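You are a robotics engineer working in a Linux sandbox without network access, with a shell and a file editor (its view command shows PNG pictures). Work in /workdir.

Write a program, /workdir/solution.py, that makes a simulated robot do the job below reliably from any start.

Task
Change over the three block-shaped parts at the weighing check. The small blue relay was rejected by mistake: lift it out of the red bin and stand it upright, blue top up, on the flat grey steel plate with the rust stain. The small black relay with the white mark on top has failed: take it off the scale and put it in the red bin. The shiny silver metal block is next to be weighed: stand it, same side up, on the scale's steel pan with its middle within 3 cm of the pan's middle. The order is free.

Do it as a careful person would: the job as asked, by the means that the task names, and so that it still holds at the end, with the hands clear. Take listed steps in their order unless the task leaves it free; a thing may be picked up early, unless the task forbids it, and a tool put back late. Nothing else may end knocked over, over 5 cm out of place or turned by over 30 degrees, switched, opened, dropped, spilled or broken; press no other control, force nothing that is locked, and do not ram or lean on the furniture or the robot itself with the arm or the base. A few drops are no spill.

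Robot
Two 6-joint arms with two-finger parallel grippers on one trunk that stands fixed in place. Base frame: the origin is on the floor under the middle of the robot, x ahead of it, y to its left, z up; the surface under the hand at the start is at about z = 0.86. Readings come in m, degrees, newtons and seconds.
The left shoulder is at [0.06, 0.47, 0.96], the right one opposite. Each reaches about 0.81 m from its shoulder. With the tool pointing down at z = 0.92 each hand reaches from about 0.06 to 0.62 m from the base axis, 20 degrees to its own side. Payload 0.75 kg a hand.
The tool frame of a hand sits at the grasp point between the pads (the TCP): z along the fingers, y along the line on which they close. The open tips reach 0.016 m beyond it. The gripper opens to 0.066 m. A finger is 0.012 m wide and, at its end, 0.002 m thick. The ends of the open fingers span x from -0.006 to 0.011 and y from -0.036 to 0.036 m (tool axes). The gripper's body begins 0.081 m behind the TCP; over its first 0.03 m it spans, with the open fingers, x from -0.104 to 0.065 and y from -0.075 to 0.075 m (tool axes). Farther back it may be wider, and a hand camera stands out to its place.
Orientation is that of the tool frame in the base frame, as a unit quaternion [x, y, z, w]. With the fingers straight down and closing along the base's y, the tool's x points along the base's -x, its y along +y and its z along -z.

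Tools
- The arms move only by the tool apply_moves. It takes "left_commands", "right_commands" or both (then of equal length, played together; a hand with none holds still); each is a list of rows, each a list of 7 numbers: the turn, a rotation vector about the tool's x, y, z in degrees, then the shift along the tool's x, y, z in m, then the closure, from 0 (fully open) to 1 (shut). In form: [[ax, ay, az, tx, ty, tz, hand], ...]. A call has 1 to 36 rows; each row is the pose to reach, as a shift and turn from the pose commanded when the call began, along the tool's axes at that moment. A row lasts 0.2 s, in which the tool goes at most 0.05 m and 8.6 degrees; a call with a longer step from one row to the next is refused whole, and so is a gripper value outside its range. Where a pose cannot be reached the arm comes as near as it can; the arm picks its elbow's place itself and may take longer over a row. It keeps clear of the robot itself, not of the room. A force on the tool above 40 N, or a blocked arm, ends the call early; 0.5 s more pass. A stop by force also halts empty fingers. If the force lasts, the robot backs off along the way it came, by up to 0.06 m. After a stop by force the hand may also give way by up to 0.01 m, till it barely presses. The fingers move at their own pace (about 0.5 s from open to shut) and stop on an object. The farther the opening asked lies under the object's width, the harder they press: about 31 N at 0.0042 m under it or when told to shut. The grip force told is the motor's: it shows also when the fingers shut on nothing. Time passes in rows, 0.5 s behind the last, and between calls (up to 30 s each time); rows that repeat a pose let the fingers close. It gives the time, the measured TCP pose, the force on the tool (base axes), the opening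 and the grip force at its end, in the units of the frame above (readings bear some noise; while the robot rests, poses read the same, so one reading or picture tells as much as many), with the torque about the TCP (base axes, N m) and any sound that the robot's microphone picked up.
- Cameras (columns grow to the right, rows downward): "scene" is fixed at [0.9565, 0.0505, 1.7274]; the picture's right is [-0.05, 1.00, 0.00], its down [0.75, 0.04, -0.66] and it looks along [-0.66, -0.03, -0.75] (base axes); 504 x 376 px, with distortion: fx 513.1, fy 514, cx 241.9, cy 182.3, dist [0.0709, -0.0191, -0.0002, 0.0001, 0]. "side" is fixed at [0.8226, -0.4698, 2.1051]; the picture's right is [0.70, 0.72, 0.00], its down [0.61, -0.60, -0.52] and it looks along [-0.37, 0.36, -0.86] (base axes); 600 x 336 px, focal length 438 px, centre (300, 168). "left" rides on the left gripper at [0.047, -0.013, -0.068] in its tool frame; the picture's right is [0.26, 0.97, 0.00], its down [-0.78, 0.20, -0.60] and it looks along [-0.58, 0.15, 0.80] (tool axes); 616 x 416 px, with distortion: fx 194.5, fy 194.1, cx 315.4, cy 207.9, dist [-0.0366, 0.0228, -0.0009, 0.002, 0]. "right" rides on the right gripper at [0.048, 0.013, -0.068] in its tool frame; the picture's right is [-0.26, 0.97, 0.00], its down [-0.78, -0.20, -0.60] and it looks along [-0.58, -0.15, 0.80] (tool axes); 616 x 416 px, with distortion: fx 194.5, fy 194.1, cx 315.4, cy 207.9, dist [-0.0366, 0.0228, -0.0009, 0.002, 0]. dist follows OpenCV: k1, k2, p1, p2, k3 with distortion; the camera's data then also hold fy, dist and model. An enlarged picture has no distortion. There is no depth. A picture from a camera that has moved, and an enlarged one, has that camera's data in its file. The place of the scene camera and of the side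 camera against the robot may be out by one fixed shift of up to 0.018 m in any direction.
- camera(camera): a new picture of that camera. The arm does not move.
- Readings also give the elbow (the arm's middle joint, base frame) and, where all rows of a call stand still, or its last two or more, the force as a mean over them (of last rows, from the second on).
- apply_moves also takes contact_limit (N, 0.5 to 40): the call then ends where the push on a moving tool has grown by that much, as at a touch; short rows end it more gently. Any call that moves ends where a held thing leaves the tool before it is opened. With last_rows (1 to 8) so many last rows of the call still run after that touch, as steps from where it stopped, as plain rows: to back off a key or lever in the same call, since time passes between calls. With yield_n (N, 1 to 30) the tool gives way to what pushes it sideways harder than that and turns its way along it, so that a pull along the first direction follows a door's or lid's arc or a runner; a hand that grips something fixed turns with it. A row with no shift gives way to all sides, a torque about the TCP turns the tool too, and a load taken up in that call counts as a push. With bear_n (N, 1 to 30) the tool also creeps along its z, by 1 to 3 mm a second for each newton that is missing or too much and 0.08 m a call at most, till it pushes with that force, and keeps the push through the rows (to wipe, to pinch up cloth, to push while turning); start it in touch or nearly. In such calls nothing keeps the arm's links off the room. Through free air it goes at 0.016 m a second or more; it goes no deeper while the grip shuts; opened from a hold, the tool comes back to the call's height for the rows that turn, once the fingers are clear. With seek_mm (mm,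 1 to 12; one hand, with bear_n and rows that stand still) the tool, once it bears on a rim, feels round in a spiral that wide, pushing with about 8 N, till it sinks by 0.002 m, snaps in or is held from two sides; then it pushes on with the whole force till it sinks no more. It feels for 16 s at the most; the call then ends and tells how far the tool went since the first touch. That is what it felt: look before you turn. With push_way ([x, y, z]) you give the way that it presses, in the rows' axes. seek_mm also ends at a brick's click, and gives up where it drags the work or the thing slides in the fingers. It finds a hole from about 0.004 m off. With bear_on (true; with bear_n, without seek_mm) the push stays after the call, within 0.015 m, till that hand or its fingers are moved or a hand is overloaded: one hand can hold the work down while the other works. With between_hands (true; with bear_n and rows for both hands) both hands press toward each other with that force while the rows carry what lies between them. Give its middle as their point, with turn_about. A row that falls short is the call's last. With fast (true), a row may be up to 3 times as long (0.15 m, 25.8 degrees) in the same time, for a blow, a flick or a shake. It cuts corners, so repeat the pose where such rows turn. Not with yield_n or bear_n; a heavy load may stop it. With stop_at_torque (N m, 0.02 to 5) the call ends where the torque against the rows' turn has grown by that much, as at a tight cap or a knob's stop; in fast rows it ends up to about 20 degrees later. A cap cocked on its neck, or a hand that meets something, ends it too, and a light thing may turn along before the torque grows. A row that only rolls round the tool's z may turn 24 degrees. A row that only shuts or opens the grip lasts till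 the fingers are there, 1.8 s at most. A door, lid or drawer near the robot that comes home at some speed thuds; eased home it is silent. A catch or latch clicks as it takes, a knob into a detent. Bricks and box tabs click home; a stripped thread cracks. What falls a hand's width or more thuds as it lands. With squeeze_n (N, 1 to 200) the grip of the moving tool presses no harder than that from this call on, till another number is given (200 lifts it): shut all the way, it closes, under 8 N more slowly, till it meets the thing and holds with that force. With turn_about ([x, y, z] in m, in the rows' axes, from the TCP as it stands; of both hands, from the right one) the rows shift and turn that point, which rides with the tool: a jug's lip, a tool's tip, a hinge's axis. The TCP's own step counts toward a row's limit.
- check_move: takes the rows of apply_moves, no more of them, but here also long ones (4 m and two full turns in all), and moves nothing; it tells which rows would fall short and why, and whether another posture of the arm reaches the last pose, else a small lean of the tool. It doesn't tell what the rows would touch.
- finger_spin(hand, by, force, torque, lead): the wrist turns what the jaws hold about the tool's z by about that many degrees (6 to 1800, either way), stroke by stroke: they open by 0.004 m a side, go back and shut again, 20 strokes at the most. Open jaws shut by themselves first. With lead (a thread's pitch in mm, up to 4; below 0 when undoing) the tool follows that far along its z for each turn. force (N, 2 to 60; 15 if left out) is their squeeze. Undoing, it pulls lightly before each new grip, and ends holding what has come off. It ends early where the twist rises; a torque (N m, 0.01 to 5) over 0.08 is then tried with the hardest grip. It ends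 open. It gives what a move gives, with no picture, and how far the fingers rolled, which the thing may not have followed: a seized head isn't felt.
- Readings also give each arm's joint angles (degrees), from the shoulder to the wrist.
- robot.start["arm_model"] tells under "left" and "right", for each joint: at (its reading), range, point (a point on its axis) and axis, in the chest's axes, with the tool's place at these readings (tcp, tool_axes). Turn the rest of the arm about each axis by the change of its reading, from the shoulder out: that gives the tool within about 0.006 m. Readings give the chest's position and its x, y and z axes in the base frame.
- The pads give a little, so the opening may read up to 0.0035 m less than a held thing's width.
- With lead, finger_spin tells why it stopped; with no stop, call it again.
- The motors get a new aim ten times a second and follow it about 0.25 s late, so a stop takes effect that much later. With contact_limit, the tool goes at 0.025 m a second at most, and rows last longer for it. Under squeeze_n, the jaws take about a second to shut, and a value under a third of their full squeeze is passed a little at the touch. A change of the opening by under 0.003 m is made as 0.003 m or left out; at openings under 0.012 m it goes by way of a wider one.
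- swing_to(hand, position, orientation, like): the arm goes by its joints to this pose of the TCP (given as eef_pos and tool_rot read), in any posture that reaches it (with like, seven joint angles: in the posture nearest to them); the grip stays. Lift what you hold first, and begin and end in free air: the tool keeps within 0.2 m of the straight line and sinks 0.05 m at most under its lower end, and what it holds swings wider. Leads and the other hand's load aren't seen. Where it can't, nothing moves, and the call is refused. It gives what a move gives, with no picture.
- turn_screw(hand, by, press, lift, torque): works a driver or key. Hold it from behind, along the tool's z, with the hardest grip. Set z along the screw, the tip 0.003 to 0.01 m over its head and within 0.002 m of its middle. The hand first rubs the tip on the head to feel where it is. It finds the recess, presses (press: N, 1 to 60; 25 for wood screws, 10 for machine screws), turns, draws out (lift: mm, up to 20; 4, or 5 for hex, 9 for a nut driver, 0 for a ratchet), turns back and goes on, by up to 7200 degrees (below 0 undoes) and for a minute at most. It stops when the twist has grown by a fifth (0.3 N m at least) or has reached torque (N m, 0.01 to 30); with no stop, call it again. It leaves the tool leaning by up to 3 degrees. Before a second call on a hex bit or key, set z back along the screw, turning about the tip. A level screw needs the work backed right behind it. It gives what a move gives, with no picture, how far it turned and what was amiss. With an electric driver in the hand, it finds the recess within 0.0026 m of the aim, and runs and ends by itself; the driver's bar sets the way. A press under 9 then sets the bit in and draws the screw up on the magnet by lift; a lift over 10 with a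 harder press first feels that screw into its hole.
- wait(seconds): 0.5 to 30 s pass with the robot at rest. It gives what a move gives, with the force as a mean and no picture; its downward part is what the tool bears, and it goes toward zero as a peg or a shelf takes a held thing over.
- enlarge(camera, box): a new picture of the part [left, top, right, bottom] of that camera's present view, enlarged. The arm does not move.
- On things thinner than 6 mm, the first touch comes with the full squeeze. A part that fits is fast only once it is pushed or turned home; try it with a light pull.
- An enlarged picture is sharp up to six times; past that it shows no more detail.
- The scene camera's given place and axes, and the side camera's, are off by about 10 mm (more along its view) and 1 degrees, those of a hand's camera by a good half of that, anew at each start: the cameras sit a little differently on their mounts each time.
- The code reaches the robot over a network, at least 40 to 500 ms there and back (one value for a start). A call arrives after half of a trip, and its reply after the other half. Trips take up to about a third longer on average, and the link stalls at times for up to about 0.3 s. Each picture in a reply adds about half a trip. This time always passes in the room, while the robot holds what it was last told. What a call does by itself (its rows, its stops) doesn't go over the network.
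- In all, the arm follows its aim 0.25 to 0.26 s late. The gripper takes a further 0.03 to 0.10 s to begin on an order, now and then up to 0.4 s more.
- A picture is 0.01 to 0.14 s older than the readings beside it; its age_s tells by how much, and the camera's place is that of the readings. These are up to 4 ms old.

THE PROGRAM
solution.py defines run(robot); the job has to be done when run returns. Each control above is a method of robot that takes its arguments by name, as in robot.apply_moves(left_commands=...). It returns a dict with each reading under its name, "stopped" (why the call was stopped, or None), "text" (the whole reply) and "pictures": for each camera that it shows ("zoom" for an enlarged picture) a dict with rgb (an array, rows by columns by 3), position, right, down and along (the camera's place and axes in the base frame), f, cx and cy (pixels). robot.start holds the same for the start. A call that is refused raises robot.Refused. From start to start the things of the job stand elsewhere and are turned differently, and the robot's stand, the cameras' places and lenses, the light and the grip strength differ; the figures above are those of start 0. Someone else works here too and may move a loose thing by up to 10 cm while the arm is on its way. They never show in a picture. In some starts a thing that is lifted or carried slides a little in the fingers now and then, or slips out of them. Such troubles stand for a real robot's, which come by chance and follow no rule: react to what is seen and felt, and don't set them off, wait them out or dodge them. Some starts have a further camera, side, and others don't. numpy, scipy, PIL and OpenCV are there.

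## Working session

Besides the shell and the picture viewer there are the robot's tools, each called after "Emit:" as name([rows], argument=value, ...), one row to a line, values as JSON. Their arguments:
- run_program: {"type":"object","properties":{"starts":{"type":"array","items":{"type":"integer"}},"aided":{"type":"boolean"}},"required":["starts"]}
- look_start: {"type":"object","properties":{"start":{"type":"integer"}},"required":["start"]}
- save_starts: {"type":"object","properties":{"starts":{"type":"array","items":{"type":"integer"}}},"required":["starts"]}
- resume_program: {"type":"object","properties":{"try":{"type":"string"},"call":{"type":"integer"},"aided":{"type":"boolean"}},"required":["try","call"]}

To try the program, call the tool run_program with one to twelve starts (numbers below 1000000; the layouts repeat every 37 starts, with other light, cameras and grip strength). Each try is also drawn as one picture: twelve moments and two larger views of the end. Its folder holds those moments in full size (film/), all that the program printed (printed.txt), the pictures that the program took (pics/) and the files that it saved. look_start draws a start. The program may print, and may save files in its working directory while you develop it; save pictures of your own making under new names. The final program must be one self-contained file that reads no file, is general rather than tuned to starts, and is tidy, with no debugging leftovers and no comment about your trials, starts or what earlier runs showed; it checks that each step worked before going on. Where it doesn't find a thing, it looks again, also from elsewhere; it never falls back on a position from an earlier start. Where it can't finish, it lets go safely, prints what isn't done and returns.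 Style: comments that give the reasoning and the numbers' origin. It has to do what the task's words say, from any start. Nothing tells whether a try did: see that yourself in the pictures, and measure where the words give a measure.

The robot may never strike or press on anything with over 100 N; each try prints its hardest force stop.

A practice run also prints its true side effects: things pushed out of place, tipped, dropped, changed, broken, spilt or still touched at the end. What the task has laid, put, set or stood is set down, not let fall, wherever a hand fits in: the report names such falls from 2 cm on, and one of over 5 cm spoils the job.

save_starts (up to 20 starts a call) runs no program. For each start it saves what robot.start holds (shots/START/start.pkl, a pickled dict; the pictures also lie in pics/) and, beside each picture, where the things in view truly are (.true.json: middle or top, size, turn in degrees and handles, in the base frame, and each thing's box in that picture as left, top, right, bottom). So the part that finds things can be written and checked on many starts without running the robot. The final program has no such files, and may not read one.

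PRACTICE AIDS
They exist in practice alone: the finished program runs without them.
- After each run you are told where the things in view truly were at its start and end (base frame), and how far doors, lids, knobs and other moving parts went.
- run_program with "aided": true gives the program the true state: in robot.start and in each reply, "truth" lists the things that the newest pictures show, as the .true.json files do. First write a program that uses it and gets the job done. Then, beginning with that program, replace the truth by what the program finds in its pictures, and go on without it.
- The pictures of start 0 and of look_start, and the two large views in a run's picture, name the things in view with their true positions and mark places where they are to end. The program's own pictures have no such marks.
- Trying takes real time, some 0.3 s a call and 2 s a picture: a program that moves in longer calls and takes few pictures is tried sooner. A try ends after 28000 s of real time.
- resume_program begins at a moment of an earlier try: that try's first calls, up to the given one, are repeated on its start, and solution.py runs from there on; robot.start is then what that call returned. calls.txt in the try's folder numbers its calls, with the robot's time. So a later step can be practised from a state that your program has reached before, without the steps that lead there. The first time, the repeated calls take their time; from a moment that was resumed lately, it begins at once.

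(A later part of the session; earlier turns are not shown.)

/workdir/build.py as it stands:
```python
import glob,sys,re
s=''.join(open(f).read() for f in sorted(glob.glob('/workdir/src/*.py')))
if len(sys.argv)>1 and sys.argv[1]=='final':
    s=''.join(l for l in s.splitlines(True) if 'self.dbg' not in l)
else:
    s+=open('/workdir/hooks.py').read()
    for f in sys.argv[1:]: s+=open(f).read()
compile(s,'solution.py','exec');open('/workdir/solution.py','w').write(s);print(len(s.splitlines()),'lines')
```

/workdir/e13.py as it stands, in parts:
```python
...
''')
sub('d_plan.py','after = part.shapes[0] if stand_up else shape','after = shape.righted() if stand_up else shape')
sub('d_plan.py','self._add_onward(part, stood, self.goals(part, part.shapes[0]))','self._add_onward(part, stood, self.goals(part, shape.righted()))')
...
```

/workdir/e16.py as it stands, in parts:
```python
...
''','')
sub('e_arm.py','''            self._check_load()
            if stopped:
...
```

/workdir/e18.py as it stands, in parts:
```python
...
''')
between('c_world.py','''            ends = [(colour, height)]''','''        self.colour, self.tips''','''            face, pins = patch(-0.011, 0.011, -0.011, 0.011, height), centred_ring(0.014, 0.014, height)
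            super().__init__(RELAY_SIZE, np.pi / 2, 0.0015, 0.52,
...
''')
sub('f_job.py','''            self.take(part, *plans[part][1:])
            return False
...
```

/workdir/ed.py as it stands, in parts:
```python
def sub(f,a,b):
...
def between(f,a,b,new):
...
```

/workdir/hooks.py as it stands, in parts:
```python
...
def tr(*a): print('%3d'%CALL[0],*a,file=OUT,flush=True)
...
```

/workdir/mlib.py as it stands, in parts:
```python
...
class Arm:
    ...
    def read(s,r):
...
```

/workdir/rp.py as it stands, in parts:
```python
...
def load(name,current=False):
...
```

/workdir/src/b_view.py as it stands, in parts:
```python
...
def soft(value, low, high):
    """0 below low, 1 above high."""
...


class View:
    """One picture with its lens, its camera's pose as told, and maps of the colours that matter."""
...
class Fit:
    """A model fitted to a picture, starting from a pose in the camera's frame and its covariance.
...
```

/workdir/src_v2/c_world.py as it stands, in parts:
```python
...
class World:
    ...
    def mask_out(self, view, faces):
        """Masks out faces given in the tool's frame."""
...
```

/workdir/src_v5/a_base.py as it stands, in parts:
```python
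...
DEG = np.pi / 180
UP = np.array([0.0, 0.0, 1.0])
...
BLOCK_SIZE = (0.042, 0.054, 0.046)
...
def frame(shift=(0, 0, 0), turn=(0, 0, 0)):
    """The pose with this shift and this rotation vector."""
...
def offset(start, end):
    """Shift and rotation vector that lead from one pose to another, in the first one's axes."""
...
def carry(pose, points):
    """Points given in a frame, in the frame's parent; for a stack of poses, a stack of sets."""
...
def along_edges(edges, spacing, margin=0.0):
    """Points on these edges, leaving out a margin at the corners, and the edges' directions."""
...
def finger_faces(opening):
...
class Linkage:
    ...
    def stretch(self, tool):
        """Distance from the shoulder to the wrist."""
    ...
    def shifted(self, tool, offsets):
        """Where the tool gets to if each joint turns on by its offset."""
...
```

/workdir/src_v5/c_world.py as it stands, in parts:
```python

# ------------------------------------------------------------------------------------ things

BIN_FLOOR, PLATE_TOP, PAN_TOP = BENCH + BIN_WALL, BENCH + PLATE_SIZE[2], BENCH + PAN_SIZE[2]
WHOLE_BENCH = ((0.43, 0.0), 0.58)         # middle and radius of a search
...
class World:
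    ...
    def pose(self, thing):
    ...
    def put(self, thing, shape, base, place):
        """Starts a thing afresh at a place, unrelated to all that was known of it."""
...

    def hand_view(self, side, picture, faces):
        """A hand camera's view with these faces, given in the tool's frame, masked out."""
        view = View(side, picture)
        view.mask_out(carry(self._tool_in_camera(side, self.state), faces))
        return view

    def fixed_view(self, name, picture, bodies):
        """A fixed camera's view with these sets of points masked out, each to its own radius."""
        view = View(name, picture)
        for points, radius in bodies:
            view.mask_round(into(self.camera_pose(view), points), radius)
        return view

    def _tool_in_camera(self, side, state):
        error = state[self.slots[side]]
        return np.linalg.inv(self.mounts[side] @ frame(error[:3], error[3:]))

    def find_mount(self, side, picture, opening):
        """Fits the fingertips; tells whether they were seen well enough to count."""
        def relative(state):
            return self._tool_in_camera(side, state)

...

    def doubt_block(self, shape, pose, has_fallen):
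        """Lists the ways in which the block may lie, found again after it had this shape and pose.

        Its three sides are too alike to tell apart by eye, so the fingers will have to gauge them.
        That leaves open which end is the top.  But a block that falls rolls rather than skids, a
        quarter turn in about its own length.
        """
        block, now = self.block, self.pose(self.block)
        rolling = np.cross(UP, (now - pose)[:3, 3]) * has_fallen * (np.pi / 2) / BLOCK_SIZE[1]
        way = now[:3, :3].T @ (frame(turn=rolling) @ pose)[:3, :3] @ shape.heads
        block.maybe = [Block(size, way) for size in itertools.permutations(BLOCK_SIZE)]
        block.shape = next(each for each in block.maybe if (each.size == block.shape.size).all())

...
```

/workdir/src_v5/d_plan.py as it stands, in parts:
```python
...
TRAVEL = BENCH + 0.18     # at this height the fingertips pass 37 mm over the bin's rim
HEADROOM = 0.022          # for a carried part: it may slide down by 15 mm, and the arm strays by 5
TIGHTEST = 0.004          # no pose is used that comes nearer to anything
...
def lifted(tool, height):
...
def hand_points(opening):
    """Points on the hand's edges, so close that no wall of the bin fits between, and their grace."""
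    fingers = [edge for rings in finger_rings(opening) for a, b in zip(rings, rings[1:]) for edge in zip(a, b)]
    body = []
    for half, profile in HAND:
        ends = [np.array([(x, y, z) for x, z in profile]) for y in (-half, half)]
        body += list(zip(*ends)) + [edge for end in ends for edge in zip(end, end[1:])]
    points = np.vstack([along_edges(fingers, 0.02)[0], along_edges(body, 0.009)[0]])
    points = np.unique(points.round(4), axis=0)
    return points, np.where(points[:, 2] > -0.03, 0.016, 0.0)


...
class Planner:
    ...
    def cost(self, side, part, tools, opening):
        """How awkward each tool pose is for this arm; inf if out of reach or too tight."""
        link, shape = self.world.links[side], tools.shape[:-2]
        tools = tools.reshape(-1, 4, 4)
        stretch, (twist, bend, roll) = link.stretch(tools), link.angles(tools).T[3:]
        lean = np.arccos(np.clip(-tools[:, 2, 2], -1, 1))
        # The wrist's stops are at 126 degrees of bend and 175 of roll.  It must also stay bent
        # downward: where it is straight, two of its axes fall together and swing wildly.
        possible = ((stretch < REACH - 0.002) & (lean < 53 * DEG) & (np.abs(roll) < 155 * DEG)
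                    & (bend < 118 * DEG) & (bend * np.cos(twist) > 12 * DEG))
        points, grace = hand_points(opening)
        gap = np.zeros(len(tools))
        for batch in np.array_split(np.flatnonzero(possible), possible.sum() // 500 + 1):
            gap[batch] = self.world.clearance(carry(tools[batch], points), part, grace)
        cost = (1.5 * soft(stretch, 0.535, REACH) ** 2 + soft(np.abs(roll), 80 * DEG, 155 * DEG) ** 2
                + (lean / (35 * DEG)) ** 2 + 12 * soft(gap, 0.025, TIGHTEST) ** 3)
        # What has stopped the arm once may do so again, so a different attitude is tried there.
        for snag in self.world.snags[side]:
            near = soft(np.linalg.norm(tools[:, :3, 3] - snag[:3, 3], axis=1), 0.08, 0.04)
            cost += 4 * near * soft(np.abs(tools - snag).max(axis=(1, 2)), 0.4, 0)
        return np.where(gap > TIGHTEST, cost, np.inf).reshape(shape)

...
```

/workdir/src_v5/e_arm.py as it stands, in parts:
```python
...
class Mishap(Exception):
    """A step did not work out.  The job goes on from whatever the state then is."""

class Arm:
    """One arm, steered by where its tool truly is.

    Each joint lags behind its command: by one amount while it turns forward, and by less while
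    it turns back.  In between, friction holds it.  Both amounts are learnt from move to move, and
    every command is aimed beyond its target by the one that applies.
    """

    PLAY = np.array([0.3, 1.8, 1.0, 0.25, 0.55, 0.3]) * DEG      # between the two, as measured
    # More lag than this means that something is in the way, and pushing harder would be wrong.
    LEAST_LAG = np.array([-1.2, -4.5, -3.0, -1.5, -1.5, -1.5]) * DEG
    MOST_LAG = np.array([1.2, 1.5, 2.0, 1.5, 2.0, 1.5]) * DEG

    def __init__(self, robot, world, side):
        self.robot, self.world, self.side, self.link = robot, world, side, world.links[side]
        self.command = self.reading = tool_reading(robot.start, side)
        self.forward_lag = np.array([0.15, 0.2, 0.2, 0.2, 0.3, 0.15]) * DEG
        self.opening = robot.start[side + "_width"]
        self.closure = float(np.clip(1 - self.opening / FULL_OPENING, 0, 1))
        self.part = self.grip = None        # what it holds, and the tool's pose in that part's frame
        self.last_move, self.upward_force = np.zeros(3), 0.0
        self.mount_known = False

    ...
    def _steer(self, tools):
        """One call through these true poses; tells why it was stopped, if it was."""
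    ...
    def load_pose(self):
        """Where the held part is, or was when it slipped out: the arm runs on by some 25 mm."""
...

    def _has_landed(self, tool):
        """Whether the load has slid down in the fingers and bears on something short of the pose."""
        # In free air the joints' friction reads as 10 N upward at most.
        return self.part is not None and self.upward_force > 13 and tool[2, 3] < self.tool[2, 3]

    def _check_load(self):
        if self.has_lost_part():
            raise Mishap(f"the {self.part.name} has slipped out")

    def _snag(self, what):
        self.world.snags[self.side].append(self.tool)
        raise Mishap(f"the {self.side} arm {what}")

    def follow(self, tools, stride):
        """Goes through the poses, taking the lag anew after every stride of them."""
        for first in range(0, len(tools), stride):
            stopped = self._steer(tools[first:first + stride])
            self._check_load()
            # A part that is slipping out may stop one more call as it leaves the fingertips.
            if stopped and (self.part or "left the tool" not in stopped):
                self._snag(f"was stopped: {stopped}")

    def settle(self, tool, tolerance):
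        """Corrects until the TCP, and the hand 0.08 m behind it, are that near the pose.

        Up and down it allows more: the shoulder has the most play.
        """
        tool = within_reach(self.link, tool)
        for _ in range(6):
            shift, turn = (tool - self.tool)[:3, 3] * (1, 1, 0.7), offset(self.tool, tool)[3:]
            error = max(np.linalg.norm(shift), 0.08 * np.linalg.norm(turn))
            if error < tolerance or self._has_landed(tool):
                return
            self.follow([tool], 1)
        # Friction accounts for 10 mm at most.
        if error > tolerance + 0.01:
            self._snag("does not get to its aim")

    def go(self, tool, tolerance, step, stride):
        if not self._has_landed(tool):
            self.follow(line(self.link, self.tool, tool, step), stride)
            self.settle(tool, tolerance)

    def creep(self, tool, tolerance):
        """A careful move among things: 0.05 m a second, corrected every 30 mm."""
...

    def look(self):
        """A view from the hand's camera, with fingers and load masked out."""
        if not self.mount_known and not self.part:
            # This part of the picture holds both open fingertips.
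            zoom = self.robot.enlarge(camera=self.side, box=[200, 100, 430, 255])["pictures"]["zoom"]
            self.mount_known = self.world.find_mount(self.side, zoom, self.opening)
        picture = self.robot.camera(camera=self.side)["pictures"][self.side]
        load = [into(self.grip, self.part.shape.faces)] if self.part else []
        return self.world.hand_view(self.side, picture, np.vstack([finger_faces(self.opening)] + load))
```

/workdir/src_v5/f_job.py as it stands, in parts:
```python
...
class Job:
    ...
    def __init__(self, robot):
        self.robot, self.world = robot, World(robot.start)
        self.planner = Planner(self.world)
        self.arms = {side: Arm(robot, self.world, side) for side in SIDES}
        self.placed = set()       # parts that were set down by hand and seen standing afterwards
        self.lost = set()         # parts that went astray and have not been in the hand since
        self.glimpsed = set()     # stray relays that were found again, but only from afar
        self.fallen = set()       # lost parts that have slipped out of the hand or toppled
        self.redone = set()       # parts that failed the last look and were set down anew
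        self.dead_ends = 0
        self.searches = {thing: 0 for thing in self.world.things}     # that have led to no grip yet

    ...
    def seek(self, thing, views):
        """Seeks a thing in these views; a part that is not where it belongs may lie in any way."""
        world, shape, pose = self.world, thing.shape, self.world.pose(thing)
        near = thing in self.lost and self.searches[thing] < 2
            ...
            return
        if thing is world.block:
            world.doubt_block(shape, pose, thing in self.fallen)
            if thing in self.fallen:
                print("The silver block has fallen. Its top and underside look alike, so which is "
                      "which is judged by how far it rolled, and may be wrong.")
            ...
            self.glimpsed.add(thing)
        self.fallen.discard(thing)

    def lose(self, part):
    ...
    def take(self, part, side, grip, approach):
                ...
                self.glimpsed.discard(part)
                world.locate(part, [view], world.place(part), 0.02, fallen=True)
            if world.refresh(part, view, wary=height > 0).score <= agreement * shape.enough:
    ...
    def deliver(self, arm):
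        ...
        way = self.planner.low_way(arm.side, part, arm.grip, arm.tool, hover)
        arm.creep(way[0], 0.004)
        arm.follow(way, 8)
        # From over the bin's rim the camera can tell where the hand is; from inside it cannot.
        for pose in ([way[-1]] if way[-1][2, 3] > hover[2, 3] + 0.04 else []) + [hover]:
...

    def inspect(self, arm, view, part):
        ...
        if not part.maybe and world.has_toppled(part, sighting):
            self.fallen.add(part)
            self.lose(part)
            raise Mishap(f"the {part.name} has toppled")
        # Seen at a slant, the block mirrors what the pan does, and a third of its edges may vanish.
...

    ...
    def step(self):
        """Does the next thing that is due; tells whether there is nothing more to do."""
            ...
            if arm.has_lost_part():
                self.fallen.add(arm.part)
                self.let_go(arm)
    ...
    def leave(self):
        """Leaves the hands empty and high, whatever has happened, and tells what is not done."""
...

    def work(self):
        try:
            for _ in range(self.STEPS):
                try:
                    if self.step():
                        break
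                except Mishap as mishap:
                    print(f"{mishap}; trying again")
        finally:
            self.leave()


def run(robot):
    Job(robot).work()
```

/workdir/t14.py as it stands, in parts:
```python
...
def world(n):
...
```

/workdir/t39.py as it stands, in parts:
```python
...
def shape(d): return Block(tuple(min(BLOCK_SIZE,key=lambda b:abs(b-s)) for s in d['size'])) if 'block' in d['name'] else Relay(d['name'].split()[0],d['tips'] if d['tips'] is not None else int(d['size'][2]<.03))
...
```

```bash
cd /workdir && grep -v "settle\|afresh" runs/033_start276/trace.txt | cut -c1-200 | awk '/DROP blue/{f=1} f' | grep -i "blue"; echo; grep -v "settle\|afresh" runs/033_start275/trace.txt | cut -c1-200 | awk '/DROP black/{f=1} f' | grep "black"; python3 - <<'E'
import pickle,numpy as np,glob
F=[]
for f in sorted(glob.glob('runs/02[4-9]*/log.pkl')+glob.glob('runs/03*/log.pkl')):
    S,LOG,OV=pickle.load(open(f,'rb'));z={}
    for c,n,k,r,p in LOG:
        if n=='apply_moves':
            s='left' if 'left_commands' in k else 'right';zz=r[s+'_eef_pos'][2]
            if k[s+'_commands'][-1][6]<0.9 and r[s+'_width']>0.045 and s in z and len(k[s+'_commands'])!=2: F.append((r[s+'_wrist_force'][2],f[5:17],c,s,round(zz,3),round(zz-z[s],3)))
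            z[s]=zz
print(len(F),np.percentile([f[0] for f in F],[50,90,99,99.9]))
for f in sorted(F)[::-1][:45]: print(f,end=' ')
E
```

```text
 27 DROP blue relay [ 411.  260. 1084.]
 30 MISHAP the blue relay has slipped out
 33 FIND ['blue relay']
 41  locate blue relay True (399,174,-84) z864 LYING1 [(0.25, (40, 17)), (0.24, (40, 17)), (0.24, (40, 17)), (-0.18, (41, 17)), (-0.19, (42, 17)), (-0.26, (41, 18)), (-0.37, (36, 9)), (-0.48, (33, 5))
138 FIND ['blue relay']
147  locate blue relay True (398,173,-88) z864 LYING1 [(0.24, (40, 17)), (0.24, (40, 17)), (0.23, (40, 17)), (0.22, (39, 17)), (-0.12, (40, 16)), (-0.29, (41, 17))]
147 TAKE blue relay left (398,173,-88) z864 LYING1 w27 tilt-10 h24 yaw-88 cost[19.5]
155  locate blue relay True (396,181,-90) z864 [(0.04, (40, 18)), (0.01, (40, 17))]
155   refresh blue relay left False m0.64 c0.38 s1.00 (396,181,-90) z864
155 MISHAP the blue relay is not where it was
155 FIND ['blue relay']
165  locate blue relay True (397,172,-84) z864 LYING1 [(0.15, (40, 17)), (0.15, (40, 17)), (-0.17, (39, 17)), (-0.22, (20, 18)), (-0.23, (20, 20)), (-0.25, (20, 5)), (-0.27, (61, 26)), (-0.27, (61, 26
165 FIND ['blue relay']
171  locate blue relay True (399,172,-87) z864 LYING1 [(0.3, (40, 17)), (0.3, (40, 17)), (0.28, (40, 17)), (0.28, (40, 17)), (-0.06, (41, 18)), (-0.13, (40, 18)), (-0.13, (40, 18)), (-0.21, (41, 17))]
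171 FIND ['blue relay']
179  locate blue relay True (397,172,-83) z864 LYING1 [(0.17, (40, 17)), (0.17, (40, 17)), (-0.09, (41, 17)), (-0.16, (51, 19)), (-0.33, (34, 16))]
185 END cpu 124 sim 363.1 red b(491,199,-0) z860 scale(444,-112,-0) z860 steel(330,378,-90) z860 blue (398,172,-83) z864 LYING1 black(493,179,1) z864 LYING1 silve(444,-109,16) z910

 88 DROP black relay [297. -43. 990.]
 91 MISHAP the black relay has slipped out
 94 FIND ['black relay']
101  locate black relay False (295,-49,-27) z860 [(-0.37, (33, 9)), (-0.39, (33, 9)), (-0.42, (34, 8))]
101 FIND ['black relay']
107  locate black relay True (332,88,-25) z860 LYING1 [(0.02, (33, 9)), (0.0, (34, 8)), (-0.0, (34, 8))]
176 TAKE black relay left (332,88,-25) z860 LYING1 w27 tilt30 h22 yaw-205 cost[7.0]
188  locate black relay False (333,88,-25) z860 LYING1 []
188   refresh black relay left False m0.08 c0.12 s1.00 (333,88,-25) z860 LYING1
188 MISHAP the black relay is not where it was
188 FIND ['black relay']
200  locate black relay False (333,88,-25) z860 LYING1 [(-0.14, (59, 10)), (-0.15, (60, -9)), (-0.16, (47, -18)), (-0.2, (20, -11)), (-0.23, (20, -11)), (-0.27, (59, 9)), (-0.32, (59, 10))]
200 FIND ['black relay']
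206  locate black relay False (333,88,-25) z860 LYING1 [(-0.23, (39, 18)), (-0.39, (47, -18))]
206 FIND ['black relay']
214  locate black relay False (333,88,-25) z860 LYING1 [(-0.37, (47, -18))]
220 END cpu 103 sim 359.0 red b(489,153,1) z860 scale(445,-157,1) z860 steel(300,328,10) z860 blue (303,326,-74) z870 black(333,88,-25) z860 LYING1 silve(445,-157,46) z910
6282 [ 3.8     7.4     9.519  18.3975]
(35.6, '033_start277', 256, 'left', 0.977, -0.0) (30.5, '033_start277', 220, 'left', 0.979, -0.0) (29.7, '033_start277', 246, 'left', 0.977, -0.001) (29.3, '033_start277', 229, 'left', 0.977, -0.0) (26.2, '033_start277', 255, 'left', 0.977, -0.0) (19.7, '033_start277', 219, 'left', 0.979, -0.007) (19.1, '033_start277', 228, 'left', 0.977, -0.011) (16.6, '033_start277', 254, 'left', 0.977, -0.01) (15.4, '033_start277', 207, 'left', 1.131, 0.034) (13.9, '029_start235', 295, 'left', 1.128, 0.018) (13.7, '033_start278', 37, 'left', 1.141, -0.017) (13.3, '033_start276', 166, 'right', 1.129, 0.003) (13.3, '033_start275', 201, 'right', 1.131, 0.005) (13.0, '033_start277', 34, 'left', 1.141, -0.016) (12.8, '033_start275', 37, 'right', 1.125, 0.005) (12.8, '025_start114', 386, 'right', 1.129, 0.004) (12.4, '027_start225', 16, 'right', 1.133, 0.005) (12.3, '033_start276', 141, 'left', 1.091, 0.058) (12.2, '033_start275', 96, 'right', 1.128, 0.001) (12.2, '030_start236', 144, 'right', 1.126, -0.002) (12.1, '033_start276', 35, 'left', 1.13, -0.017) (12.1, '024_start121', 524, 'right', 1.129, -0.005) (11.9, '033_start278', 38, 'left', 1.13, -0.011) (11.8, '033_start278', 130, 'left', 1.039, 0.01) (11.8, '024_start121', 569, 'right', 1.13, -0.004) (11.6, '033_start275', 95, 'right', 1.127, 0.049) (11.6, '025_start114', 117, 'right', 1.037, 0.041) (11.4, '033_start276', 34, 'left', 1.147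, -0.03) (11.4, '032_start272', 103, 'left', 1.044, 0.04) (11.1, '033_start277', 188, 'left', 1.036, 0.006) (11.0, '033_start277', 35, 'left', 1.129, -0.012) (10.8, '030_start235', 275, 'right', 1.1, 0.029) (10.7, '026_start118', 537, 'right', 1.131, 0.08) (10.6, '033_start277', 257, 'left', 0.977, -0.0) (10.6, '025_start121', 372, 'right', 1.131, 0.031) (10.5, '024_start121', 83, 'right', 1.124, 0.01) (10.3, '032_start269', 73, 'right', 1.04, 0.014) (10.2, '033_start278', 65, 'right', 1.134, 0.044) (10.1, '029_start235', 9, 'right', 1.153, 0.022) (10.1, '029_start224', 308, 'right', 1.132, 0.013) (10.1, '027_start229', 103, 'left', 1.155, 0.036) (10.1, '026_start118', 1089, 'right', 1.038, 0.0) (10.1, '025_start114', 213, 'right', 1.156, 0.024) (10.0, '030_start235', 142, 'right', 1.152, 0.021) (10.0, '029_start235', 302, 'left', 1.09, -0.037) 
```

```bash
cd /workdir && cat > e21.py <<'E'
from ed import *
# clearance sampling and snags
sub('d_plan.py',"along_edges(fingers, 0.02)[0]","along_edges(fingers, 0.011)[0]")
between('d_plan.py',"        # What has stopped the arm once","        return np.where(gap > TIGHTEST",
'''        # What has stopped the arm on its way down may do so again, so a different attitude is tried
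        # there, and none a third time.
        blame = np.zeros(len(tools))
        for snag in self.world.snags[side]:
            near = soft(np.linalg.norm(tools[:, :2, 3] - snag[:2, 3], axis=1), 0.06, 0.03)
            blame += near * soft(np.abs(tools - snag)[:, :3, :3].max(axis=(1, 2)), 0.5, 0.1)
''')
sub('d_plan.py',"        return np.where(gap > TIGHTEST, cost, np.inf).reshape(shape)","        return np.where((gap > TIGHTEST) & (blame < 1.5), cost + 6 * blame, np.inf).reshape(shape)")
sub('d_plan.py',"HEADROOM = 0.022          # for a carried part: it may slide down by 15 mm, and the arm strays by 5","HEADROOM = 0.022          # for a carried part: it may slide by 15 mm unseen, and the arm strays by 5")
# arm
sub('e_arm.py','''    def _snag(self, what):
        self.world.snags[self.side].append(self.tool)
''','''    def _snag(self, what):
        self.world.snags[self.side].append(self.tool)
        # A blocked robot may trim its command untold, so any lag beyond the usual is written off.
        self.forward_lag = self.USUAL_LAG
        self.command = self.link.shifted(self.reading, np.clip(self.lag, self.LEAST_LAG, self.MOST_LAG))
''')
sub('e_arm.py',"        self.forward_lag = np.array([0.15, 0.2, 0.2, 0.2, 0.3, 0.15]) * DEG\n","        self.forward_lag = self.USUAL_LAG\n")
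sub('e_arm.py',"    PLAY = np.array([0.3, 1.8, 1.0, 0.25, 0.55, 0.3]) * DEG      # between the two, as measured\n",
"""    USUAL_LAG = np.array([0.15, 0.2, 0.2, 0.2, 0.3, 0.15]) * DEG   # going forward, as measured
    PLAY = np.array([0.3, 1.8, 1.0, 0.25, 0.55, 0.3]) * DEG        # between the two, as measured
""")
between('e_arm.py',"    def _has_landed(self, tool):","    def _check_load",
'''    def _bears(self, tool):
        """Whether hand or load bears on something before it is down at the pose."""
        # In free air the joints' friction reads as 12 N upward at most, and 10 N with a load.
        return self.upward_force > (13 if self.part else 16) and tool[2, 3] < self.tool[2, 3] < TRAVEL

''')
sub('e_arm.py','''            stopped = self._steer(tools[first:first + stride])
            self._check_load()
''','''            stretch = tools[first:first + stride]
            stopped = self._steer(stretch)
            self._check_load()
            if not self.part and self._bears(stretch[-1]):
                self._snag("has met something")
''')
sub('e_arm.py',"            if error < tolerance or self._has_landed(tool):","            if error < tolerance or self.part and self._bears(tool):")
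sub('e_arm.py','''        if not self._has_landed(tool):
''','''        # A load that has slid down in the fingers lands early.
        if not (self.part and self._bears(tool)):
''')
between('e_arm.py',"    def look(self):","\n\n# ------",
'''    def look(self):
        """A view from the hand's camera, with fingers and load masked out.

        If the load has slid down in the fingers, the grip is corrected and must be planned for anew.
        """
        if not self.mount_known and not self.part:
            # This part of the picture holds both open fingertips.
            zoom = self.robot.enlarge(camera=self.side, box=[200, 100, 430, 255])["pictures"]["zoom"]
            self.mount_known = self.world.find_mount(self.side, zoom, self.opening)
        view = View(self.side, self.robot.camera(camera=self.side)["pictures"][self.side])
        tool = self.world.tool_in_camera(self.side)
        view.mask_out(carry(tool, finger_faces(self.opening)))
        if self.part:
            load = tool @ np.linalg.inv(self.grip)
            slide = seen_slide(view, self.part.shape, load, -self.load_pose()[2, :3])
            if slide > 0.01:                # the grip itself is known to some 5 mm only
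                self.grip = np.linalg.inv(lifted(self.load_pose(), -slide)) @ self.tool
                raise Mishap(f"the {self.part.name} has slid down by {1000 * slide:.0f} mm")
            view.mask_out(carry(load, self.part.shape.faces))
        return view
''')
sub('e_arm.py','''class Arm:
''','''def seen_slide(view, shape, pose, down):
    """How far a held part has slid that way from its pose in the camera's frame; 0 if it is not seen."""
    # The fingers reach 35 mm down a part, and a fit finds its way from 4 mm off.
    spread = np.diag([0.003] * 3 + [2 * DEG] * 3) ** 2
    fits = [Fit(view, shape, pose @ frame(slide * down), spread, []) for slide in np.arange(0, 0.035, 0.008)]
    best = max(fits, key=lambda fit: fit.match)
    middle = frame(shape.size[2] / 2 * UP)
    return offset(pose @ middle, best.pose @ middle)[:3] @ down if best.match > 0.6 else 0.0


class Arm:
''')
# world
between('c_world.py',"    def hand_view(self","    def fixed_view(","")
sub('c_world.py','''    def _tool_in_camera(self, side, state):
        error = state[self.slots[side]]
''','''    def tool_in_camera(self, side, state=None):
        error = (self.state if state is None else state)[self.slots[side]]
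''')
sub('c_world.py',"self._tool_in_camera(side, state)","self.tool_in_camera(side, state)")
between('c_world.py',"    def doubt_block(","        way = now","""    def doubt_block(self, shape, pose, sense):
        \"\"\"Lists the ways in which the block may lie, found again after it had this shape and pose.

        Its three sides are too alike to tell apart by eye, so the fingers will have to gauge them.
        That leaves open which end is the top.  But a block that falls rolls rather than skids, a
        quarter turn in about its own length (sense 1), and one that swings in the fingers has its
        top toward them (sense -1).  One that somebody has moved is as it was (sense 0).
        \"\"\"
        block, now = self.block, self.pose(self.block)
        rolling = sense * np.cross(UP, (now - pose)[:3, 3]) * (np.pi / 2) / BLOCK_SIZE[1]
""")
# job
sub('f_job.py',"        self.fallen = set()       # lost parts that have slipped out of the hand or toppled","        self.rolled = {}          # lost parts that have fallen (1) or swung round in the fingers (-1)")
sub('f_job.py','''            world.doubt_block(shape, pose, thing in self.fallen)
            if thing in self.fallen:
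''','''            world.doubt_block(shape, pose, self.rolled.get(thing, 0))
            if thing in self.rolled:
''')
sub('f_job.py',"        self.fallen.discard(thing)","        self.rolled.pop(thing, None)")
sub('f_job.py','''            self.fallen.add(part)
            self.lose(part)
''','''            world.put(part, part.shape, part.base, expected)
            self.rolled[part] = -1
            self.lose(part)
''')
sub('f_job.py',"                self.fallen.add(arm.part)","                self.rolled[arm.part] = 1")
sub('f_job.py',"0.02, fallen=True)","0.02, fallen=True, needed=0.1)")
sub('f_job.py','''        arm.creep(way[0], 0.004)
''','''        arm.creep(way[0], 0.004)
        arm.look()                  # parts slide most readily as they leave the ground
''')
between('f_job.py',"    def work(self):","\n\ndef run",'''    def work(self):
        failures = 0
        try:
            for _ in range(self.STEPS):
                try:
                    if failures == self.PATIENCE or self.step():
                        break
                    failures = 0
                except Mishap as mishap:
                    failures += 1
                    print(f"Planning anew: {mishap}.")
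        finally:
            self.leave()
''')
sub('f_job.py',"    HOVER = ","    PATIENCE = 8          # steps that may fail one after another\n    HOVER = ")
E
cat ed.py; python3 e21.py && grep -n "_has_landed\|hand_view\|self.fallen" src/*.py hooks.py; python3 build.py && diff <(cat src_v5/f_job.py) src/f_job.py | head -80; sed -n '/^def seen_slide/,/^class Arm/p;/def look/,$p' src/e_arm.py
```

```text
def sub(f,a,b):
    f='/workdir/src/'+f;s=open(f).read();assert s.count(a)==1,(f,s.count(a),a);open(f,'w').write(s.replace(a,b))
def between(f,a,b,new):
    f='/workdir/src/'+f;s=open(f).read();assert s.count(a)==1,(f,s.count(a),a);i=s.index(a);j=s.index(b,i) if b else len(s);open(f,'w').write(s[:i]+new+s[j:])
1863 lines
    def look(self):
        """A view from the hand's camera, with fingers and load masked out."""
        if not self.mount_known and not self.part:
            # This part of the picture holds both open fingertips.
            zoom = self.robot.enlarge(camera=self.side, box=[200, 100, 430, 255])["pictures"]["zoom"]
            self.mount_known = self.world.find_mount(self.side, zoom, self.opening)
        picture = self.robot.camera(camera=self.side)["pictures"][self.side]
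        load = [into(self.grip, self.part.shape.faces)] if self.part else []
        return self.world.hand_view(self.side, picture, np.vstack([finger_faces(self.opening)] + load))Traceback (most recent call last):
  File "/workdir/e21.py", line 48, in <module>
    between('e_arm.py',"    def look(self):","\n\n# ------",
    ~~~~~~~^^^^^^^^^^^^^^^^^^^^^^^^^^^^^^^^^^^^^^^^^^^^^^^^^
    '''    def look(self):
    ^^^^^^^^^^^^^^^^^^^^^^
    ...<18 lines>...
            return view
            ^^^^^^^^^^^
    ''')
    ^^^^
  File "/workdir/ed.py", line 4, in between
    f='/workdir/src/'+f;s=open(f).read();assert s.count(a)==1,(f,s.count(a),a);i=s.index(a);j=s.index(b,i) if b else len(s);open(f,'w').write(s[:i]+new+s[j:])
                                                                                              ~~~~~~~^^^^^
ValueError: substring not found
```

```bash
cd /workdir && python3 - <<'E'
s=open('e21.py').read()
i=s.index('''between('e_arm.py',"    def look(self):"''')
open('e21b.py','w').write("from ed import *\n"+s[i:].replace('''"    def look(self):","\\n\\n# ------",''','''"    def look(self):",None,'''))
E
python3 e21b.py && grep -n "_has_landed\|hand_view\|self.fallen" src/*.py hooks.py; python3 build.py; sed -n '/^def seen_slide/,/^class Arm/p;/def look/,$p' src/e_arm.py; tail -25 src/f_job.py
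```

```text
1885 lines
def seen_slide(view, shape, pose, down):
    """How far a held part has slid that way from its pose in the camera's frame; 0 if it is not seen."""
    # The fingers reach 35 mm down a part, and a fit finds its way from 4 mm off.
    spread = np.diag([0.003] * 3 + [2 * DEG] * 3) ** 2
    fits = [Fit(view, shape, pose @ frame(slide * down), spread, []) for slide in np.arange(0, 0.035, 0.008)]
    best = max(fits, key=lambda fit: fit.match)
    middle = frame(shape.size[2] / 2 * UP)
    return offset(pose @ middle, best.pose @ middle)[:3] @ down if best.match > 0.6 else 0.0


class Arm:
    def look(self):
        """A view from the hand's camera, with fingers and load masked out.

        If the load has slid down in the fingers, the grip is corrected and must be planned for anew.
        """
        if not self.mount_known and not self.part:
            # This part of the picture holds both open fingertips.
            zoom = self.robot.enlarge(camera=self.side, box=[200, 100, 430, 255])["pictures"]["zoom"]
            self.mount_known = self.world.find_mount(self.side, zoom, self.opening)
        view = View(self.side, self.robot.camera(camera=self.side)["pictures"][self.side])
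        tool = self.world.tool_in_camera(self.side)
        view.mask_out(carry(tool, finger_faces(self.opening)))
        if self.part:
            load = tool @ np.linalg.inv(self.grip)
            slide = seen_slide(view, self.part.shape, load, -self.load_pose()[2, :3])
            if slide > 0.01:                # the grip itself is known to some 5 mm only
                self.grip = np.linalg.inv(lifted(self.load_pose(), -slide)) @ self.tool
                raise Mishap(f"the {self.part.name} has slid down by {1000 * slide:.0f} mm")
            view.mask_out(carry(load, self.part.shape.faces))
        return view
                    self.put_back(arm)
                arm.rise(TRAVEL)
            except Mishap as mishap:
                print(mishap)
        for part in self.world.parts:
            if not self.done(part):
                print(f"Not done: the {part.name} is not in its place.")

    def work(self):
        failures = 0
        try:
            for _ in range(self.STEPS):
                try:
                    if failures == self.PATIENCE or self.step():
                        break
                    failures = 0
                except Mishap as mishap:
                    failures += 1
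                    print(f"Planning anew: {mishap}.")
        finally:
            self.leave()


def run(robot):
    Job(robot).work()
```

```bash
cd /workdir && cat > inj8.py <<'E'

# ---- dev: the fingers close higher up than the program knows, as after a slide at lift-off
_sf=Arm.set_fingers;RNG8=np.random.default_rng(int(time.time()))
def _sf8(A,o):
    if o==0:
        h=RNG8.uniform(0.012,0.024);A.creep(lifted(A.tool,h),0.003);tr('INJ slide %.0f'%(h*1000))
    _sf(A,o)
Arm.set_fingers=_sf8
E
python3 build.py inj8.py
```

```text
1893 lines
```

Emit:
run_program(starts=[278,237,238,239], aided=true)

```text
start 278: the program ran to its end; ended at 212 s after 154 calls; force stops 0; side effects: none; picture: runs/034_start278/film.png
truly, at the start (base frame, m): skirted relay middle [0.45, 0.1, 0.887], turned -90.0 degrees; bare steel backing plate middle [0.363, 0.316, 0.865], turned -151.0 degrees; skirted relay middle [0.391, -0.155, 0.933], turned 17.0 degrees; red reject bin middle [0.49, 0.1, 0.922], turned -90.0 degrees; billet alloy block middle [0.372, -0.013, 0.883], turned 91.0 degrees; parts scale pan top [0.445, -0.21, 0.91], turned 180.0 degrees; scale power key middle [0.265, -0.27, 0.894], slid to -0.0 (shut 0.0, open 0.002); parts scale middle [0.41, -0.21, 0.885], turned 180.0 degrees; scale tare key middle [0.265, -0.32, 0.894], slid to -0.0 (shut 0.0, open 0.002)
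truly, at the end (base frame, m): skirted relay middle [0.361, 0.313, 0.893], turned -106.0 degrees; bare steel backing plate middle [0.363, 0.316, 0.865], turned -151.0 degrees; skirted relay middle [0.464, 0.092, 0.887], turned 89.0 degrees; red reject bin middle [0.49, 0.1, 0.922], turned -90.0 degrees; billet alloy block middle [0.446, -0.21, 0.933], turned 60.0 degrees; parts scale pan top [0.445, -0.21, 0.91], turned 180.0 degrees; scale power key middle [0.265, -0.27, 0.894], slid to -0.0 (shut 0.0, open 0.002); parts scale middle [0.41, -0.21, 0.885], turned 180.0 degrees; scale tare key middle [0.265, -0.32, 0.894], slid to -0.0 (shut 0.0, open 0.002); wire brush middle [0.3, 0.6, 0.88], turned -90.0 degrees
truly, parts that move: scale power key slides from 0 (shut) to 2 (open) mm: -0 at the start, -0 to -0 on the way, -0 at the end; scale tare key slides from 0 (shut) to 2 (open) mm: -0 at the start, -0 to -0 on the way, -0 at the end; degreaser spray bottle trigger turns from 0 (shut) to 20 (open) degrees: -0 at the start, -0 to -0 on the way, -0 at the end
Planning anew: the blue relay has slid down by 24 mm.
Planning anew: the black relay has slid down by 11 mm.
Planning anew: the black relay has slid down by 15 mm.
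Planning anew: the silver block has slid down by 20 mm.

start 237: the program ran to its end; ended at 226 s after 155 calls; force stops 0; side effects: none; picture: runs/034_start237/film.png
truly, at the start (base frame, m): skirted relay middle [0.5, 0.2, 0.887], turned -90.0 degrees; bare steel backing plate middle [0.323, 0.308, 0.865], turned 82.0 degrees; skirted relay middle [0.42, -0.214, 0.933], turned 129.0 degrees; red reject bin middle [0.54, 0.2, 0.922], turned -90.0 degrees; billet alloy block middle [0.3, 0.12, 0.883], turned -94.0 degrees; parts scale pan top [0.495, -0.11, 0.91], turned -180.0 degrees; scale tare key middle [0.315, -0.22, 0.894], slid to -0.0 (shut 0.0, open 0.002); scale power key middle [0.315, -0.17, 0.894], slid to -0.0 (shut 0.0, open 0.002); parts scale middle [0.46, -0.11, 0.885], turned -180.0 degrees
truly, at the end (base frame, m): skirted relay middle [0.322, 0.31, 0.893], turned -105.0 degrees; bare steel backing plate middle [0.323, 0.308, 0.865], turned 82.0 degrees; skirted relay middle [0.513, 0.177, 0.887], turned 90.0 degrees; red reject bin middle [0.54, 0.2, 0.922], turned -90.0 degrees; billet alloy block middle [0.496, -0.112, 0.933], turned -119.0 degrees; parts scale pan top [0.495, -0.11, 0.91], turned 180.0 degrees; scale power key middle [0.315, -0.17, 0.894], slid to -0.0 (shut 0.0, open 0.002); scale tare key middle [0.315, -0.22, 0.894], slid to -0.0 (shut 0.0, open 0.002); parts scale middle [0.46, -0.11, 0.885], turned 180.0 degrees
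truly, parts that move: scale tare key slides from 0 (shut) to 2 (open) mm: -0 at the start, -0 to -0 on the way, -0 at the end; scale power key slides from 0 (shut) to 2 (open) mm: -0 at the start, -0 to -0 on the way, -0 at the end
Planning anew: the blue relay has slid down by 14 mm.
Planning anew: the black relay has slid down by 24 mm.
Planning anew: the black relay has slid down by 21 mm.
Planning anew: the silver block has slid down by 22 mm.

start 238: the program ran to its end; ended at 289 s after 182 calls; force stops 0; side effects: none; picture: runs/034_start238/film.png
truly, at the start (base frame, m): skirted relay middle [0.45, 0.15, 0.887], turned -90.0 degrees; bare steel backing plate middle [0.302, 0.329, 0.865], turned -172.0 degrees; skirted relay middle [0.326, -0.092, 0.933], turned 136.0 degrees; red reject bin middle [0.49, 0.15, 0.922], turned -90.0 degrees; billet alloy block middle [0.31, 0.106, 0.883], turned 66.0 degrees; parts scale pan top [0.445, -0.16, 0.91], turned -180.0 degrees; scale tare key middle [0.265, -0.27, 0.894], slid to -0.0 (shut 0.0, open 0.002); scale power key middle [0.265, -0.22, 0.894], slid to -0.0 (shut 0.0, open 0.002); parts scale middle [0.41, -0.16, 0.885], turned -180.0 degrees
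truly, at the end (base frame, m): skirted relay middle [0.301, 0.326, 0.893], turned -105.0 degrees; bare steel backing plate middle [0.302, 0.329, 0.865], turned -172.0 degrees; skirted relay middle [0.461, 0.141, 0.887], turned 179.0 degrees; red reject bin middle [0.49, 0.15, 0.922], turned -90.0 degrees; billet alloy block middle [0.446, -0.161, 0.933], turned 16.0 degrees; parts scale pan top [0.445, -0.16, 0.91], turned -180.0 degrees; scale power key middle [0.265, -0.22, 0.894], slid to -0.0 (shut 0.0, open 0.002); parts scale middle [0.41, -0.16, 0.885], turned -180.0 degrees; scale tare key middle [0.265, -0.27, 0.894], slid to -0.0 (shut 0.0, open 0.002)
truly, parts that move: scale tare key slides from 0 (shut) to 2 (open) mm: -0 at the start, -0 to -0 on the way, -0 at the end; scale power key slides from 0 (shut) to 2 (open) mm: -0 at the start, -0 to -0 on the way, -0 at the end; degreaser spray bottle trigger turns from 0 (shut) to 20 (open) degrees: -0 at the start, -0 to -0 on the way, -0 at the end
Planning anew: the blue relay has slid down by 23 mm.
Planning anew: the black relay has slid down by 13 mm.
Planning anew: the black relay has slid down by 15 mm.
Planning anew: the silver block has slid down by 18 mm.
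Planning anew: the silver block has slid down by 23 mm.

start 239: the program ran to its end; ended at 222 s after 157 calls; force stops 0; side effects: none; picture: runs/034_start239/film.png
truly, at the start (base frame, m): skirted relay middle [0.45, 0.2, 0.887], turned -90.0 degrees; bare steel backing plate middle [0.328, 0.38, 0.865], turned -91.0 degrees; skirted relay middle [0.432, -0.081, 0.933], turned -13.0 degrees; red reject bin middle [0.49, 0.2, 0.922], turned -90.0 degrees; billet alloy block middle [0.331, 0.088, 0.883], turned 9.0 degrees; parts scale pan top [0.445, -0.11, 0.91], turned -180.0 degrees; scale tare key middle [0.265, -0.22, 0.894], slid to -0.0 (shut 0.0, open 0.002); scale power key middle [0.265, -0.17, 0.894], slid to -0.0 (shut 0.0, open 0.002); parts scale middle [0.41, -0.11, 0.885], turned -180.0 degrees
truly, at the end (base frame, m): skirted relay middle [0.329, 0.379, 0.893], turned -90.0 degrees; bare steel backing plate middle [0.328, 0.38, 0.865], turned -91.0 degrees; skirted relay middle [0.461, 0.178, 0.887], turned 0.0 degrees; red reject bin middle [0.49, 0.2, 0.922], turned -90.0 degrees; billet alloy block middle [0.45, -0.111, 0.933], turned -13.0 degrees; parts scale pan top [0.445, -0.11, 0.91], turned 180.0 degrees; scale power key middle [0.265, -0.17, 0.894], slid to -0.0 (shut 0.0, open 0.002); scale tare key middle [0.265, -0.22, 0.894], slid to -0.0 (shut 0.0, open 0.002); parts scale middle [0.41, -0.11, 0.885], turned 180.0 degrees; intake tube middle [0.716, -0.231, 0.911], turned -90.0 degrees
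truly, parts that move: scale tare key slides from 0 (shut) to 2 (open) mm: -0 at the start, -0 to -0 on the way, -0 at the end; scale power key slides from 0 (shut) to 2 (open) mm: -0 at the start, -0 to -0 on the way, -0 at the end
Planning anew: the blue relay has slid down by 18 mm.
Planning anew: the black relay has slid down by 29 mm.
Planning anew: the black relay has slid down by 18 mm.
Planning anew: the silver block has slid down by 19 mm.
```

```bash
cd /workdir && grep -h "INJ\|MISHAP\|touch\|CONFIRM" runs/034_*/trace.txt | cut -c1-80 | paste - - - | sed 's/  */ /g'
```

```text
 21 INJ slide 14	 26 MISHAP the blue relay has slid down by 14 mm	 36 touch [15.6, -0.0] dz -1.4 Fz [6.2, 5.5, 7.5]
 54 INJ slide 24	 57 MISHAP the black relay has slid down by 24 mm	 66 touch [14.0, 0.0] dz 0.5 Fz [4.7, 16.5, 9.5]
 85 INJ slide 21	 88 MISHAP the black relay has slid down by 21 mm	104 touch [14.8, -0.0] dz 0.8 Fz [5.8, 16.5, 16.5]
130 INJ slide 21	133 MISHAP the silver block has slid down by 22 mm	143 touch [17.8, 0.1] dz -0.4 Fz [3.4, 5.6, 5.7]
155 CONFIRM True [np.float64(-0.0), np.float64(0.06), np.float64(0.04), np.float	 22 INJ slide 22	 26 MISHAP the blue relay has slid down by 23 mm
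 37 touch [16.9, 0.0] dz -1.8 Fz [6.8, 10.3, 10.6]	 56 INJ slide 13	 59 MISHAP the black relay has slid down by 13 mm
 72 touch [15.6, 0.0] dz -1.3 Fz [6.8, 10.8, 9.9]	 92 INJ slide 16	 95 MISHAP the black relay has slid down by 15 mm
106 touch [8.6, 0.0] dz 2.6 Fz [0.1, 9.2, 9.7]	125 INJ slide 17	128 MISHAP the silver block has slid down by 18 mm
138 touch [10.0, 0.2] dz 2.4 Fz [4.3, 6.7, 7.8]	158 INJ slide 21	161 MISHAP the silver block has slid down by 23 mm
170 touch [13.5, 0.1] dz 2.1 Fz [4.6, 16.8, 9.7]	182 CONFIRM True [np.float64(0.0), np.float64(0.07), np.float64(0.08), np.float6	 22 INJ slide 14
 26 MISHAP the blue relay has slid down by 18 mm	 36 touch [15.5, 0.1] dz -1.0 Fz [6.8, 4.4, 8.6]	 56 INJ slide 24
 59 MISHAP the black relay has slid down by 29 mm	 68 touch [13.0, 0.0] dz -1.6 Fz [3.5, 9.3, 10.6]	 87 INJ slide 21
 90 MISHAP the black relay has slid down by 18 mm	106 touch [12.6, 0.0] dz 1.8 Fz [6.2, 10.1, 9.3]	130 INJ slide 21
134 MISHAP the silver block has slid down by 19 mm	145 touch [14.8, 0.1] dz -0.9 Fz [2.2, 13.9, 13.8]	157 CONFIRM True [np.float64(0.03), np.float64(0.07), np.float64(0.04), np.float
 23 INJ slide 22	 27 MISHAP the blue relay has slid down by 24 mm	 37 touch [10.6, 0.1] dz 4.0 Fz [5.1, 13.3, 11.8]
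 55 INJ slide 13	 58 MISHAP the black relay has slid down by 11 mm	 68 touch [12.8, 0.1] dz 1.1 Fz [-1.0, 9.2, 10.7]
 90 INJ slide 16	 93 MISHAP the black relay has slid down by 15 mm	103 touch [14.1, 0.0] dz -0.7 Fz [6.3, 6.9, 7.6]
125 INJ slide 17	132 MISHAP the silver block has slid down by 20 mm	142 touch [17.9, 0.0] dz -0.3 Fz [3.6, 9.4, 8.9]
154 CONFIRM True [np.float64(0.0), np.float64(0.09), np.float64(0.06), np.float6		
```

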